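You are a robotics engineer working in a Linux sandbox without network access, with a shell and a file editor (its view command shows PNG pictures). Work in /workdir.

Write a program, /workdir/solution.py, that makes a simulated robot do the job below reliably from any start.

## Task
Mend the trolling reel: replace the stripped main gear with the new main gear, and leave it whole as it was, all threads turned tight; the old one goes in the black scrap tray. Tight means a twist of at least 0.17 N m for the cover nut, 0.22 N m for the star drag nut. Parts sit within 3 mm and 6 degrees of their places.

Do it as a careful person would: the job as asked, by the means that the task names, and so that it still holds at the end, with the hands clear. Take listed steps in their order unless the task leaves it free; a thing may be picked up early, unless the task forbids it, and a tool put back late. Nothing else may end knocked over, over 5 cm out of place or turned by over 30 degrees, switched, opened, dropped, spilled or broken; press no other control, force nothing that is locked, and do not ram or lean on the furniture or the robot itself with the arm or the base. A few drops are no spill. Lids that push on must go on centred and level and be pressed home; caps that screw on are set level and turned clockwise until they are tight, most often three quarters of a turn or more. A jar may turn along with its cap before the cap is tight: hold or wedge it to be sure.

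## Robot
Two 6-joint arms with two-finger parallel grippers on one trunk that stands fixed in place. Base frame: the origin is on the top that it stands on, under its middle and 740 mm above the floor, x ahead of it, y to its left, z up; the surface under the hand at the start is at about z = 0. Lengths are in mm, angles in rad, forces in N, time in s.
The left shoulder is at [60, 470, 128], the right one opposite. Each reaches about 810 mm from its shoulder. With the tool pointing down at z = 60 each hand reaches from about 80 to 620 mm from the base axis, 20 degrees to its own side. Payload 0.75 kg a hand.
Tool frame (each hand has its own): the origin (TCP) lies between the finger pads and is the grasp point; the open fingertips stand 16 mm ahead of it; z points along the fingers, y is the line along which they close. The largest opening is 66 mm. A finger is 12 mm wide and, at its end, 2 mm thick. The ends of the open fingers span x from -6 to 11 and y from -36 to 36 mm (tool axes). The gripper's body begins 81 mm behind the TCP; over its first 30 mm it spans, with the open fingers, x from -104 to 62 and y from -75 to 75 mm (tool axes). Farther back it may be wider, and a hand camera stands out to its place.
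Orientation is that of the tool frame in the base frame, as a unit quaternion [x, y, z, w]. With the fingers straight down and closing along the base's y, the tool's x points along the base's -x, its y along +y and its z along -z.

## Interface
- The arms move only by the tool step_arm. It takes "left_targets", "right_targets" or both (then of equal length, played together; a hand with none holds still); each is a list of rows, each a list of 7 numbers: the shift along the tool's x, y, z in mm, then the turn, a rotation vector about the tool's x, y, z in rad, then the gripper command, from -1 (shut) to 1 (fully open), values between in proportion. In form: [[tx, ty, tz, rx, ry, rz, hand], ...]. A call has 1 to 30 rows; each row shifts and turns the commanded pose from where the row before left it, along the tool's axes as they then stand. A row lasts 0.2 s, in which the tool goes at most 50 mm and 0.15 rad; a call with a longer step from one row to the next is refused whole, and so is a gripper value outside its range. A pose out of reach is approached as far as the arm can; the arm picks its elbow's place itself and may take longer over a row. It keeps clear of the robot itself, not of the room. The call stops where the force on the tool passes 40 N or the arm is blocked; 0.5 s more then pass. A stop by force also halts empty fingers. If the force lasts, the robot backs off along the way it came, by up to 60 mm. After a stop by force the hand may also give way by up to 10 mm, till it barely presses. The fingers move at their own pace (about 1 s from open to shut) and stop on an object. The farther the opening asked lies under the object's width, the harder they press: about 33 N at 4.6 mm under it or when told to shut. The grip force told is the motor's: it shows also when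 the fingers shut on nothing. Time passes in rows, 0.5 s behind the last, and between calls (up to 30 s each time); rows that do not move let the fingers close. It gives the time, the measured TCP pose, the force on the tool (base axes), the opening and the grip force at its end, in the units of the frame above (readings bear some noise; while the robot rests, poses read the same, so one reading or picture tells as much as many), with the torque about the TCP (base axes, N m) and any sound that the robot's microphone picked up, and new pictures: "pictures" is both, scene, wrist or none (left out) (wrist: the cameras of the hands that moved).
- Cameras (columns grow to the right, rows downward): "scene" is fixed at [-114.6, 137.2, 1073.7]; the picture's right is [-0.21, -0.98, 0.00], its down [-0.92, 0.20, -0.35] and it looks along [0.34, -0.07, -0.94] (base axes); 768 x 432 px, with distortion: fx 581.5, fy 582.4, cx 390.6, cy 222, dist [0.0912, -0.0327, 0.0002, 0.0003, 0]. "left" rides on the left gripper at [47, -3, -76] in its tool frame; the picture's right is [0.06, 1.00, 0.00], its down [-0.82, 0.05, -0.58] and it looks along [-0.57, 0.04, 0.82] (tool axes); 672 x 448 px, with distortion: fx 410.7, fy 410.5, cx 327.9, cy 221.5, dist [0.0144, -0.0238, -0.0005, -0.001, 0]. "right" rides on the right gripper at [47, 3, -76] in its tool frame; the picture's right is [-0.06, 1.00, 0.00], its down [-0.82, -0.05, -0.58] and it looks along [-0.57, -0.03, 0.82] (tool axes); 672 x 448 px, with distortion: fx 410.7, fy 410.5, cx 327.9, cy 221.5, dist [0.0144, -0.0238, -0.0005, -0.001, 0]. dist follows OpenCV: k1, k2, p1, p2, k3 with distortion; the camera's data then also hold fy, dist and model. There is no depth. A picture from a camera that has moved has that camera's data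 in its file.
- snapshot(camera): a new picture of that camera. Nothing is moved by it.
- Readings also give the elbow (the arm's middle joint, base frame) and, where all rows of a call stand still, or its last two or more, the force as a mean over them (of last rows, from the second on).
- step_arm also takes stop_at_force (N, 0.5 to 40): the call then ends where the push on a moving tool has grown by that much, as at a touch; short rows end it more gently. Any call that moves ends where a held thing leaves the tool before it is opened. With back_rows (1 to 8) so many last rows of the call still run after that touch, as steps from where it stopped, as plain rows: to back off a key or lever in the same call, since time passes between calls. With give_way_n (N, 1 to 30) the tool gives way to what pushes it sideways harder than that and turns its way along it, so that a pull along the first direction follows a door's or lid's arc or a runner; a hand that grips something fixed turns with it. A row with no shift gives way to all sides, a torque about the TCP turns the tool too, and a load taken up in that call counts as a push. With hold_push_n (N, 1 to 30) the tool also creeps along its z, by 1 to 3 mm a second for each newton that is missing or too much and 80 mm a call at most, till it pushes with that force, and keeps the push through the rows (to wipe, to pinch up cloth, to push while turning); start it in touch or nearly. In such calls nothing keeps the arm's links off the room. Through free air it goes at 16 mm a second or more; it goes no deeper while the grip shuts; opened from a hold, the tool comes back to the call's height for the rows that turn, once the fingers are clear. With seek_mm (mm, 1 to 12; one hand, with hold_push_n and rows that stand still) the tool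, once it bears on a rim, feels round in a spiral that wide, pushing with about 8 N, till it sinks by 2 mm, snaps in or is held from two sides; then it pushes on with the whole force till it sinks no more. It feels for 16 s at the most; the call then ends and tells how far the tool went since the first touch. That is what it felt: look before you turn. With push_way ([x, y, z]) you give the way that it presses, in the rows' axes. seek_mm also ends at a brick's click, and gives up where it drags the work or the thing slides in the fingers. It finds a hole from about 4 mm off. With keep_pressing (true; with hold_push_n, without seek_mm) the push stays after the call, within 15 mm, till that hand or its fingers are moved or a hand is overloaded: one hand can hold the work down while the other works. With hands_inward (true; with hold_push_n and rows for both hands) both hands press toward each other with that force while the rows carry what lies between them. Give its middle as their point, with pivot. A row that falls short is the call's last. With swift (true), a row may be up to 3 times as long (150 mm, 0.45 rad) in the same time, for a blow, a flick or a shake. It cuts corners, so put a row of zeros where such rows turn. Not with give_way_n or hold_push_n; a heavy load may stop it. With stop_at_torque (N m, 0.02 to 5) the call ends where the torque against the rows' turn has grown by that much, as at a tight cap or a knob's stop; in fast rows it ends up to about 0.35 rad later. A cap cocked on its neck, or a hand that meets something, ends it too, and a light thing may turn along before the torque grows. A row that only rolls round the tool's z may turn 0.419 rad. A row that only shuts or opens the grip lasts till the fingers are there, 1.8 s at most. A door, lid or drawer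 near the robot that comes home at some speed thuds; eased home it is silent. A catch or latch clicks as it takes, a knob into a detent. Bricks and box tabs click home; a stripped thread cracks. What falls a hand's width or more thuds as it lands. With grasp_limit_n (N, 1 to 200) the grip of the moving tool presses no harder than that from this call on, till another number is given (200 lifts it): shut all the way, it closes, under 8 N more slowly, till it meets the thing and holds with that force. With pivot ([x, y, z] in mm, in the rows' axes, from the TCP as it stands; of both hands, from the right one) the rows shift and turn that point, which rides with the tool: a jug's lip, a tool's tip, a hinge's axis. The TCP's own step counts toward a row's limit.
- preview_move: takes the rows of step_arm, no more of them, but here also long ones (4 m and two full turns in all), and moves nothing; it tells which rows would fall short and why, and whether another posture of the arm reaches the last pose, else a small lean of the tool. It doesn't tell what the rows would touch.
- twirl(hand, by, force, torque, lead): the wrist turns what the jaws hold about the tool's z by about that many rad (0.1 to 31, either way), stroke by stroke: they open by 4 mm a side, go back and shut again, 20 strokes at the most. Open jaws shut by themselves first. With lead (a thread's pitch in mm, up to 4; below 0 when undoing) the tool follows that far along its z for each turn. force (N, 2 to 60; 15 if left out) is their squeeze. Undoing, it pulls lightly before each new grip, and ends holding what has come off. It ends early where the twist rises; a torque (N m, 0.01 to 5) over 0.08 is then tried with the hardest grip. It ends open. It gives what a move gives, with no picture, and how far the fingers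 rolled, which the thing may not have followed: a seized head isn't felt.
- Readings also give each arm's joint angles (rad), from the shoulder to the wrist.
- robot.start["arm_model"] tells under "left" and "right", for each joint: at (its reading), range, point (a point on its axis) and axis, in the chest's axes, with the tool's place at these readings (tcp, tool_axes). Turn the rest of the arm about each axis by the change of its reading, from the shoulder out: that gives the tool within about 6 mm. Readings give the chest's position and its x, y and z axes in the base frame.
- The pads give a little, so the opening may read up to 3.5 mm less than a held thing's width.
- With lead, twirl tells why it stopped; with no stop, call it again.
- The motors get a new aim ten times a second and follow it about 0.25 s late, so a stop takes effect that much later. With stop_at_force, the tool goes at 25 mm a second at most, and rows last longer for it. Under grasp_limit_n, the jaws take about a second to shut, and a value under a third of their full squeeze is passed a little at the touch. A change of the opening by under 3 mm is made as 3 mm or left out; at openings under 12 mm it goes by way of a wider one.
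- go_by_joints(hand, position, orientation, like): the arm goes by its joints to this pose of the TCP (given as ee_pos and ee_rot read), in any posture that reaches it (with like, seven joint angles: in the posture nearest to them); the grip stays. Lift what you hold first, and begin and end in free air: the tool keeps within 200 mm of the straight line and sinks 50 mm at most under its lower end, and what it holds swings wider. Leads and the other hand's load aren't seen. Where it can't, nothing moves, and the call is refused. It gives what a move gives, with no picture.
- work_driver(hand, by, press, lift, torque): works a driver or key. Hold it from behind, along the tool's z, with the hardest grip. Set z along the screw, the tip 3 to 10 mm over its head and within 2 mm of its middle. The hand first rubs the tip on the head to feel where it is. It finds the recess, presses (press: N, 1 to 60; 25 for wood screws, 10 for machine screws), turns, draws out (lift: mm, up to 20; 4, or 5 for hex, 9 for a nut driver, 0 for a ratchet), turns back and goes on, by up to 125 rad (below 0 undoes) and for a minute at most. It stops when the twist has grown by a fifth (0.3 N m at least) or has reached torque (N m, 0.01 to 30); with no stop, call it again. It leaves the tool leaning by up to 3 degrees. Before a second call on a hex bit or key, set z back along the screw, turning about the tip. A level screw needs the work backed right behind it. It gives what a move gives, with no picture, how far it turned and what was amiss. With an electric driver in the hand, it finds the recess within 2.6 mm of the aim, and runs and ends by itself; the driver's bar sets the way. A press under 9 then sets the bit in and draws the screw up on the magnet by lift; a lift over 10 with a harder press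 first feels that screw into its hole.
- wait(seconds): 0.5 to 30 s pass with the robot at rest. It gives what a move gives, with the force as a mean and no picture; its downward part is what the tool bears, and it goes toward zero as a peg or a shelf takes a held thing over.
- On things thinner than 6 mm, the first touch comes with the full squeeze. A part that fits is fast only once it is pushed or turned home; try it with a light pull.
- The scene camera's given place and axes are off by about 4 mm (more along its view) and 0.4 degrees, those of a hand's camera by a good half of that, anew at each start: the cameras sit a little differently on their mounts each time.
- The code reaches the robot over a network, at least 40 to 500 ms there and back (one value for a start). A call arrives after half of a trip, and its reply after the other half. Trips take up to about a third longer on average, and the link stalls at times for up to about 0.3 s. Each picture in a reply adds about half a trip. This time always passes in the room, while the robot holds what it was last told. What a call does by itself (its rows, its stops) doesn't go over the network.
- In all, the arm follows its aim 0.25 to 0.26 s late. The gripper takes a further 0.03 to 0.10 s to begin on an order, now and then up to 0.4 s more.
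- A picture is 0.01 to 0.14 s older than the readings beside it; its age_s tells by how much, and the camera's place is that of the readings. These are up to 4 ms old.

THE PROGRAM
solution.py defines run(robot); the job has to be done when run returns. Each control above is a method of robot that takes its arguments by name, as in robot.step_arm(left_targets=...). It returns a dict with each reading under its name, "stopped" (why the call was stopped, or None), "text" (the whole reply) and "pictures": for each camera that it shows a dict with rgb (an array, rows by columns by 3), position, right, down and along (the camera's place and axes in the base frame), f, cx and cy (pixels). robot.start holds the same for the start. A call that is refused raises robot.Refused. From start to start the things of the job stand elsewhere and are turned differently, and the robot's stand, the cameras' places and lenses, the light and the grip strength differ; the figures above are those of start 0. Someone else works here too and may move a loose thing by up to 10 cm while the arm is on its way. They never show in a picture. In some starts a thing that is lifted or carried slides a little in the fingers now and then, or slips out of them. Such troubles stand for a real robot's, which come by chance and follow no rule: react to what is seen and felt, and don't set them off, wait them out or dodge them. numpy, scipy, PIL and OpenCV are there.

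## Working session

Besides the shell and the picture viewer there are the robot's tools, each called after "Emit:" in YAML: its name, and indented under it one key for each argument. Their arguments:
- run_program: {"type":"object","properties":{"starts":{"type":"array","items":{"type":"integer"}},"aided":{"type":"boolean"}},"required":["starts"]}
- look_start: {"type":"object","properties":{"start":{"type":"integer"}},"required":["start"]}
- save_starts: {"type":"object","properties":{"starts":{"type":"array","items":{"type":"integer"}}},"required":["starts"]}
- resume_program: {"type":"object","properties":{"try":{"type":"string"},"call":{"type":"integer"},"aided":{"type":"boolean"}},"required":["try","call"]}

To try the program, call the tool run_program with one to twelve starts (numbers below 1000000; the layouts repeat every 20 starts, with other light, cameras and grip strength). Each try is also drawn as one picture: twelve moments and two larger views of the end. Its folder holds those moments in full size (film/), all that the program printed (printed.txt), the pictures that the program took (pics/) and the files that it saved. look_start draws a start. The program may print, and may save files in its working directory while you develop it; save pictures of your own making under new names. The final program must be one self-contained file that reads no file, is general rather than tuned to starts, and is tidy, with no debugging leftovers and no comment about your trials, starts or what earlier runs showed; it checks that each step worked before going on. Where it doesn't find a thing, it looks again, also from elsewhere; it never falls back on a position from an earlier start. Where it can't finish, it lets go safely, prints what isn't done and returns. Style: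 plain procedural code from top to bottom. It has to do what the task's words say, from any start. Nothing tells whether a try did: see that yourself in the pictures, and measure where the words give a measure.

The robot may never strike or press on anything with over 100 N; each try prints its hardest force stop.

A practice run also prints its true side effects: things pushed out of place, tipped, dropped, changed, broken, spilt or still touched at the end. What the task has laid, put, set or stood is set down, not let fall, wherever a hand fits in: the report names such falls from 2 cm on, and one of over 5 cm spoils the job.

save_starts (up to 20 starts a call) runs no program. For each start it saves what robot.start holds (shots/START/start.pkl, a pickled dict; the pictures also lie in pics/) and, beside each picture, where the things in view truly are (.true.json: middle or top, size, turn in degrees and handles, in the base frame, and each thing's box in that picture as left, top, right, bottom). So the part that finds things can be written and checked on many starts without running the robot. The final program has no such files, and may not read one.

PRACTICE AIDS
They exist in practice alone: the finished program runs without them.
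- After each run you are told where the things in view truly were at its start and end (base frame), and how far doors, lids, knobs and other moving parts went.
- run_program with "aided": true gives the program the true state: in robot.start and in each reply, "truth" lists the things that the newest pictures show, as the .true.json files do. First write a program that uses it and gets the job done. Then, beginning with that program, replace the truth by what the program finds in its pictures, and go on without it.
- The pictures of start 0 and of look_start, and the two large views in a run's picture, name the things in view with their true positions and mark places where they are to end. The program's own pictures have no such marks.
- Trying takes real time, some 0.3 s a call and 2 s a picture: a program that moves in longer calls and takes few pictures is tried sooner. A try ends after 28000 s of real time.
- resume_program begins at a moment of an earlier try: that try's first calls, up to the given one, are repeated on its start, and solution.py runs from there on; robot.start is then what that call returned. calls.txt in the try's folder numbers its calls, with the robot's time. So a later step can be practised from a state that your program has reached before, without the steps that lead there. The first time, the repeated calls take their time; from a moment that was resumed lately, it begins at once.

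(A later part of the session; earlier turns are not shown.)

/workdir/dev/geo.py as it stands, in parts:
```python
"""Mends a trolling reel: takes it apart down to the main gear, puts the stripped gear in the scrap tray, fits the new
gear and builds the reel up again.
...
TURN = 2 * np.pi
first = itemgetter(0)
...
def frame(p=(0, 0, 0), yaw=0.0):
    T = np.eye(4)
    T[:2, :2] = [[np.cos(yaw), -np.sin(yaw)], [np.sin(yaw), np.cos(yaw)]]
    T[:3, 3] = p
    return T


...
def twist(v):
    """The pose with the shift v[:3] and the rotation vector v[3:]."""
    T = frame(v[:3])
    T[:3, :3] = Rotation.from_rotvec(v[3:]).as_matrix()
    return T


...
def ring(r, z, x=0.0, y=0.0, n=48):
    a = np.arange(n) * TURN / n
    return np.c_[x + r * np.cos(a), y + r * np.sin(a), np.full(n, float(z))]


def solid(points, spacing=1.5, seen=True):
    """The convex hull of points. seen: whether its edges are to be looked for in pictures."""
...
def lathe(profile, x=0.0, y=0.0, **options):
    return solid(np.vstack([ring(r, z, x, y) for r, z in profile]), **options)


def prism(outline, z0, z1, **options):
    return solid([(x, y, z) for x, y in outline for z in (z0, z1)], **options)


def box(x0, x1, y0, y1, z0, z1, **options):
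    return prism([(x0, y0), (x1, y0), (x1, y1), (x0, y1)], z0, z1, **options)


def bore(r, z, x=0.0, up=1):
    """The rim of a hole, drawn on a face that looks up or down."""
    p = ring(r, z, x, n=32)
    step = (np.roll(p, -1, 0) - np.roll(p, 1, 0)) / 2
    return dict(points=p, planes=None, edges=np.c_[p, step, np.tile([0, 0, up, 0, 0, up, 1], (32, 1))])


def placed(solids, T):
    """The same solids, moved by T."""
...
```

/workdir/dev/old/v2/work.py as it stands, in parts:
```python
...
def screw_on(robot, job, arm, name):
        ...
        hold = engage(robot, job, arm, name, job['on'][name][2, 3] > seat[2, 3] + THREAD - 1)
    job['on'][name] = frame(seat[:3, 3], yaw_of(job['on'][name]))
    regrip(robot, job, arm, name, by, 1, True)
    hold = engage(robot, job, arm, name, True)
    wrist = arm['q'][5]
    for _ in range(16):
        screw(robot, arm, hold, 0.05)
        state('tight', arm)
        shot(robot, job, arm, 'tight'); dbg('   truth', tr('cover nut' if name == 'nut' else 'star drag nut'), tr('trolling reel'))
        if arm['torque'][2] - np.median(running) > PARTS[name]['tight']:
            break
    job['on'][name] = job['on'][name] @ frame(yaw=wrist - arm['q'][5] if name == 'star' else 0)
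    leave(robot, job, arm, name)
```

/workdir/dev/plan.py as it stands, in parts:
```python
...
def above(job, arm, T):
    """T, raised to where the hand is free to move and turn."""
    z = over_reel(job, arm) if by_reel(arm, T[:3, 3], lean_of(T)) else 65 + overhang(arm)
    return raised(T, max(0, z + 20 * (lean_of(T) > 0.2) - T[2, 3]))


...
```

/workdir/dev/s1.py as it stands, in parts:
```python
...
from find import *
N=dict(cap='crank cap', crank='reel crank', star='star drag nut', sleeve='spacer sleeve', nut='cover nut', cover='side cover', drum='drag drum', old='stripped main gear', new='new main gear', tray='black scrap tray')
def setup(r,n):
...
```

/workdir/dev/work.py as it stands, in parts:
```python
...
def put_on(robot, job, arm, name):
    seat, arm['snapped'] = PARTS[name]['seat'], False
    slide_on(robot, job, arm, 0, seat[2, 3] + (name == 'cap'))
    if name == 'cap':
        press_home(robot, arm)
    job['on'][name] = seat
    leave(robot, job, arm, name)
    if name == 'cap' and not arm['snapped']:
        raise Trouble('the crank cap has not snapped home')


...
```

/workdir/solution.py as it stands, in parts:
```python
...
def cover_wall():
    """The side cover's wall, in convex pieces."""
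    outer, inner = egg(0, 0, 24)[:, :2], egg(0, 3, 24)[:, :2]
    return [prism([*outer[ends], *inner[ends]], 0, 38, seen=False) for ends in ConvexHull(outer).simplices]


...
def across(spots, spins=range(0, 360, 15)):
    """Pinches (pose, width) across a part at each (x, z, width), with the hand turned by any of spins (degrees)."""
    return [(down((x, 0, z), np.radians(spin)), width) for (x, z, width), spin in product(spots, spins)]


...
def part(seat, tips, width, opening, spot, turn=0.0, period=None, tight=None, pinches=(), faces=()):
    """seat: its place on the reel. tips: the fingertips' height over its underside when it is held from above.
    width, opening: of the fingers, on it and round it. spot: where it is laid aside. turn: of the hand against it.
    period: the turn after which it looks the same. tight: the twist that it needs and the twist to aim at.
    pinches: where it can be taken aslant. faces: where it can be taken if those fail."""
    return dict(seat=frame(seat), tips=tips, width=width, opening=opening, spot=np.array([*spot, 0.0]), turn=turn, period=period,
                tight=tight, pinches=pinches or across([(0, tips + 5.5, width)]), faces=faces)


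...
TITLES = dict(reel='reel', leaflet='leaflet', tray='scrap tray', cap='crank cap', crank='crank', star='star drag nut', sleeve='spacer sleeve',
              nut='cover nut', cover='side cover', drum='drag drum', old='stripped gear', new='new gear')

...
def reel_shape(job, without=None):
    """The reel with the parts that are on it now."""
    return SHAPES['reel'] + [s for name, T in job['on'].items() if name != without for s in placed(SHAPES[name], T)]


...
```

```bash
cd /workdir/dev; 
cat > hand.py <<'E'
from geo import *


# ---------------------------------------------------------------- the hand and the robot's body

OPEN = 66.0
TIP, PAD = 17.7, 3.7  # the middle of the fingertips lies at x = PAD, z = TIP in the tool's frame
DOWN = np.diag([-1.0, 1, -1, 1])


def down(p, heading):
    """The tool at p with the fingers straight down and its camera looking toward heading."""
    return frame(p, heading) @ DOWN


def heading_of(T):
    return np.arctan2(-T[0, 1], T[1, 1])


def lean_of(T):
    return np.arccos(np.clip(-T[2, 2], -1, 1))


def fingertip(side, width):
    """The edges of a finger's end that the hand's camera sees. side: 1 or -1."""
    end = [(x, y, 16.0) for x in (-0.3, 9.7) for y in (-0.1, 1.47)]
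    waist = [(x, y, -12.35) for x, y in ((15.8, 2.75), (-10.65, 2.75), (15.2, 14.1), (-8.6, 14.1))]
    piece = solid([(x, side * (y + width / 2), z) for x, y, z in end + waist], 1.0)
    e = piece['edges']
    faint = (e[:, 0] > 8.4) & (e[:, 2] < 15) & (np.abs(e[:, 4]) < 0.2 * np.abs(e[:, 5]))
    return dict(piece, planes=None, edges=e[(e[:, 2] > -11) & ~faint])


def finger(side):
    """The room that a shut finger takes."""
    end = [(x, y, 16.6) for x in (-1.0, 10.4) for y in (-0.6, 2.2)]
    blade = end + [(x, y, -55) for x, y in ((31.4, 6), (-26.6, 6), (25.4, 34), (-22.6, 34))]
    root = [(x, y, z) for x, z in ((32.4, -52), (37.4, -59), (37.4, -72), (11.4, -72), (11.4, -52)) for y in (4, 27)]
    return [solid(np.multiply(points, (1, side, 1)), seen=False) for points in (blade, root)]


FINGERS = {side: finger(side) for side in (1, -1)}
HOUSING = [box(-108, 66, -79, 79, -245, -77, seen=False), box(30, 66, -25, 25, -81, -66, seen=False)]
MAST = [lathe([(50, 0), (50, 60)], seen=False), lathe([(28, 60), (28, 1000)], seen=False)]
BEHIND_MAST = [box(-400, 0, -30, 30, 0, 1000, seen=False)]
UNDER_SHOULDER = [lathe([(100, -128), (100, 72)], seen=False), box(-200, 0, -60, 60, -128, -50, seen=False)]


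def fingers_at(T, width):
    return [(FINGERS[side], T @ frame((0, side * width / 2, 0))) for side in (1, -1)]
E
cat > parts.py <<'E'
from hand import *


# ---------------------------------------------------------------- the reel and its parts
# The reel's frame stands on the table under the main shaft; the small threaded stub is at x = -40.
# A part's own frame lies on its underside, on the shaft that goes through it.

TITLES = dict(reel='reel', leaflet='leaflet', tray='scrap tray', cap='crank cap', crank='crank', star='star drag nut',
              sleeve='spacer sleeve', nut='cover nut', cover='side cover', drum='drag drum', old='stripped gear',
              new='new gear')
PITCH, THREAD = 1.25, 8.0  # a thread's pitch and length
SHAFT_TOP, STUB_TOP = 192.0, 143.8
FLAT = 0.412  # the angle of the side cover's two flat sides


def egg(z, inset=0.0, n=64):
    """Points whose hull is the outline of the side cover."""
    return np.vstack([ring(52.2 - inset, z, -40, n=n), ring(36.2 - inset, z, n=n)])


def egg_slab(z0, z1, inset=0.0, **options):
    return solid(np.vstack([egg(z0, inset), egg(z1, inset)]), spacing=2, **options)


def cover_wall():
    """The side cover's wall, in convex pieces."""
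    outer, inner = egg(0, 0, 24)[:, :2], egg(0, 3, 24)[:, :2]
    return [prism([*outer[ends], *inner[ends]], 0, 38, seen=False) for ends in ConvexHull(outer).simplices]


def repeated(piece, n):
    """A solid n times round the z axis."""
    return [placed([piece], frame(yaw=k * TURN / n))[0] for k in range(n)]


GEAR = [lathe([(26.8, 0), (26.8, 8)], seen=False), lathe([(13, 8), (13, 18)]), bore(5.65, 18.05), bore(5.65, -0.05, up=-1)]
STAR_ARM = prism([(0, 5.6), (26.1, 3.3), (28, 0.1), (28, -0.1), (26.1, -3.3), (0, -5.6)], 1.8, 11.2)
KNOBS = [lathe([(8.6, 10), (10, 14.7), (10, 31.9), (7.1, 35.9)], x) for x in (46.5, -46.5)]
CRANK_BAR = solid(np.vstack([ring(r, z, x) for z in (0.9, 9.6) for r, x in ((11.2, 0), (7.1, 48.2), (7.1, -48.2))]))
TRAY_CORNERS = [ring(8, z, x, y, 12) for half, z in ((58, 0), (61, 30)) for x, y in product((half, -half), repeat=2)]
SHAPES = dict(
    reel=[box(-130, 70, -75, 75, 0, 21.1, spacing=3), box(-118, -99, -25.7, 25.7, 21.1, 71.1, spacing=3),
          egg_slab(84.5, 92), lathe([(51.4, 21.1), (51.4, 31.7)], -40), lathe([(42, 31.7), (42, 84.5)], -40, seen=False),
          lathe([(3, 170), (3, 190), (1.9, SHAFT_TOP)]), lathe([(3.95, 92), (3.95, 170)]),
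          lathe([(2.9, 108), (2.9, 142.6), (2.1, STUB_TOP)], -40), lathe([(12, 92), (12, 108)], -40, seen=False)],
    old=GEAR,
    new=GEAR,
    drum=[lathe([(19, 0), (19, 10)]), bore(5.7, 10.05), bore(5.7, -0.05, up=-1)],
    cover=[egg_slab(0, 38), lathe([(21, 38), (21, 50)]), bore(4.8, 50.05), bore(4.1, 38.05, -40),
           dict(egg_slab(-0.05, 1, 3), planes=None)],
    nut=[lathe([(7.6, 0), (7.6, 15)]), lathe([(12, 15), (12, 25)]), bore(3.2, 25.05), bore(3.2, -0.05, up=-1)],
    sleeve=[lathe([(9, 0), (9, 16)]), bore(4.85, 16.05), bore(4.85, -0.05, up=-1)],
    star=[*repeated(STAR_ARM, 6), lathe([(12, 0), (12, 12)]), bore(4.1, 12.05), bore(5.2, -0.05, up=-1)],
    crank=[*KNOBS, CRANK_BAR, bore(4.3, 9.65), bore(3.15, 0.85, up=-1)],
    cap=[lathe([(9.5, 0), (9.5, 14.4), (9.2, 16.5), (2, 18)])],
    leaflet=[solid([(x + 0.545 * z, y, z) for x in (0, 1) for y in (-210, 210) for z in (0, 265)], 6)],
    tray=[dict(solid(np.vstack(TRAY_CORNERS), 3), planes=None), box(-66, 66, -66, 66, 0, 4, seen=False),
          *repeated(box(66, 70, -67, 67, 0, 30, seen=False), 4)])

# For searches: the cap's groove and bore tell its ends apart, and from afar a gear's teeth blur into a rim.
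GROOVED_CAP = [lathe([(9.4, 0), (9.4, 13.4)]), lathe([(9.3, 13.4), (9.1, 16.1), (2, 18)]), bore(3.4, -0.05, up=-1)]
FAR_GEAR = [lathe([(27, 0), (27, 8)]), *GEAR[1:]]
NEAR_SHAPES = dict(SHAPES, cap=GROOVED_CAP)
FAR_SHAPES = dict(NEAR_SHAPES, old=FAR_GEAR, new=FAR_GEAR)
# For planning: a finger fits into the cover, and the leaflet's stand is given a berth.
HOLLOW_SHAPES = dict(SHAPES, cover=[*cover_wall(), egg_slab(35, 38, seen=False), SHAPES['cover'][1]])
LEAFLET_STAND = [solid([(x, y, z) for x, z in ((-15, 0), (130, 270), (195, 0)) for y in (-220, 220)], seen=False)]

# Colours, as the least and the most (hue, saturation, value).
RED, BLUE = ((-20, .42, .15), (12, 1, 1)), ((205, .6, .15), (235, 1, 1))
GOLD, BROWN = ((36, .45, .15), (58, 1, 1)), ((16, .33, .15), (36, .7, 1))
WHITE, SILVER = ((-60, 0, .6), (300, .25, 1)), ((-60, 0, .18), (300, .33, 1))
GREY, DARK = ((-60, 0, 0), (300, .3, 1)), ((-60, 0, 0), (300, .3, .6))
TINTS = dict(reel=None, leaflet=WHITE, tray=DARK, cap=RED, crank=GREY, star=GOLD, sleeve=BLUE, nut=SILVER, cover=DARK,
             drum=RED, old=BROWN, new=GOLD)
# The ways in which each thing can lie: its tilt, and the turn after which it then looks the same, both in degrees.
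RESTS = dict(reel={0: 360}, leaflet={0: 60}, tray={0: 90}, cap={0: 0, 90: 360, 180: 0},
             crank={0: 180, 93: 360, 180: 180}, star={0: 60, 90: 180, 180: 60}, sleeve={0: 0, 90: 180},
             nut={0: 0, 75: 360, 90: 360, 180: 0}, cover=dict.fromkeys((0, 28, -28, 90, -90, 170), 360),
             drum={0: 0, 90: 180}, old={0: 0, 90: 360, 180: 0}, new={0: 0, 90: 360, 180: 0})
ROLLS = {('cover', 90): -FLAT, ('cover', -90): FLAT, ('cover', 170): np.pi / 2}  # about its own z, before it is tilted


def across(spots, spins=range(0, 360, 15)):
    """Pinches (pose, width) across a part at each (x, z, width), with the hand turned by any of spins (degrees)."""
    return [(down((x, 0, z), np.radians(spin)), width) for (x, z, width), spin in product(spots, spins)]


def along(spots):
    """Pinches at each (x, z, width) with the fingers closing along a part's z."""
    return [(down((x, 0, z), 0) @ twist([0, 0, 0, side * np.pi / 2, 0, 0]), width)
            for side, (x, z, width) in product((1, -1), spots)]


def new_part(seat, tips, width, opening, spot, turn=0.0, period=None, tight=None, pinches=(), faces=()):
    """seat: its place on the reel. tips: the fingertips' height over its underside when it is held from above.
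    width, opening: of the fingers, on it and round it. spot: near where it is laid aside. turn: of the hand against it.
    period: the turn after which it looks the same. tight: the twist that it needs and the twist to aim at.
    pinches: where it can be taken aslant. faces: where it can be taken if those fail."""
    return dict(seat=frame(seat), tips=tips, width=width, opening=opening, spot=np.array([*spot, 0.0]), turn=turn,
                period=period, tight=tight, pinches=pinches or across([(0, tips + 5.5, width)]), faces=faces)


WALL_PINCHES = [(frame(yaw=-side * FLAT) @ down((-18, side * 34.7, 9), spin), 3)
                for side, spin in product((1, -1), (0, np.pi))]
GEAR_PART = new_part((0, 0, 96), 10.5, 25.2, 42, (420, -480), pinches=across([(0, 15, 25.2), (0, 4, 54)]),
                     faces=along([(19, 4, 8), (-19, 4, 8)]))
PARTS = dict(
    cap=new_part((0, 0, 180), 3.5, 17.6, 34, (240, -550), faces=along([(0, 9, 17.5)])),
    crank=new_part((0, 0, 170), 2, 21, 38, (285, -625), period=np.pi, faces=along([(14, 5.2, 8.7), (-14, 5.2, 8.7)]),
                   pinches=across([(0, 5.2, 21), (46.5, 24, 19), (-46.5, 24, 19)], range(0, 360, 90))),
    star=new_part((0, 0, 158), 3, 37, 66, (270, -465), period=np.pi / 3, tight=(0.22, 0.40),
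                  pinches=across([(0, 3.5, 55), (0, 8.5, 55)], range(30, 360, 60))),
    sleeve=new_part((0, 0, 142), 3.5, 16.4, 34, (290, -550), faces=along([(0, 8, 15.5)])),
    nut=new_part((-40, 0, 130), 15.5, 22.6, 33, (340, -550), tight=(0.17, 0.30),
                 pinches=across([(0, 20.5, 22.6), (0, 6, 13.8)]), faces=along([(0, 12.5, 24.5)])),
    cover=new_part((0, 0, 92), 41, 41, 53, (445, -590), turn=-np.pi / 2, period=TURN, faces=WALL_PINCHES),
    drum=new_part((0, 0, 114), 2.5, 36.6, 54, (345, -465), faces=along([(0, 5, 9.5)])),
    old=GEAR_PART,
    new=GEAR_PART)
TURNING_SPOT = np.array([390.0, -500, 0])  # for a part that can't be set down upright at once


def shaft_top(name):
    return STUB_TOP if name == 'nut' else SHAFT_TOP


def reel_shape(job, without=None):
    """The reel with the parts that are on it now."""
    parts = [s for name, T in job['on'].items() if name != without for s in placed(SHAPES[name], T)]
    return SHAPES['reel'] + parts


def things(job, arm, without=None):
    """All that is known to stand on the table, as (solids, pose), the reel first."""
    lying = [(SHAPES[name], P) for name, P in job['lying'].items() if name != without]
    return [(reel_shape(job), arm['reel'])] + lying
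E
sed -i 's/\bfinger_items\b/fingers_at/g; s/\bARM_BASE\b/UNDER_SHOULDER/g' *.py
grep -n LOOKS ctl.py see.py plan.py find.py work.py main.py s?.py c?.py | cut -c1-170
```

```text
see.py:172:    turns = (0,) if P[2, 2] > 0.999 and LOOKS[name][1][0] == 0 else (-0.1, 0, 0.1)
see.py:174:    for guess in (P, best_match(cam, SHAPES[name], P, grid(reach, 1.5), turns, cam['hand'], LOOKS[name][0])):
plan.py:144:    rest = min(np.radians(list(LOOKS[name][1])), key=lambda a: abs(a - tilt))
find.py:34:    (tint, rests), view, size = LOOKS[name], inv(cam['T']), np.ptp(bounds(solids, frame()), axis=0).max()
find.py:65:        return odds * fit * scan(cam, solids, view @ P, np.zeros((1, 3)), 2, others, LOOKS[name][0])[0], P
s1.py:29:    print('   truth: rough %.2f fit %.2f scan %.2f with tint %.2f'%(best[0],fit,scan(c,solids,view@P,z,2,others)[0],scan(c,solids,view@P,z,2,others,LOOKS[name][0
s7.py:15:        LOOKS['nut']=(tint,LOOKS['nut'][1]); f=search(c,job,name,d['near'],d['reach'])
c2.py:16:        out.append('%s %.2f/%.2f/%.2f e%3.0f y%4.0f w%.2f %2.0fs'%(name,f[0][0],f[0][2],f[0][3],err(f[0][1]),np.degrees(wrap(yaw_of(f[0][1])-np.radians(t['yaw'])
c5.py:11:    tilt=rng.choice(list(LOOKS[name][1])); zone=rng.choice(['reel','way','park'])
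c6.py:12:    tilt=rng.choice(list(LOOKS[name][1]))
```

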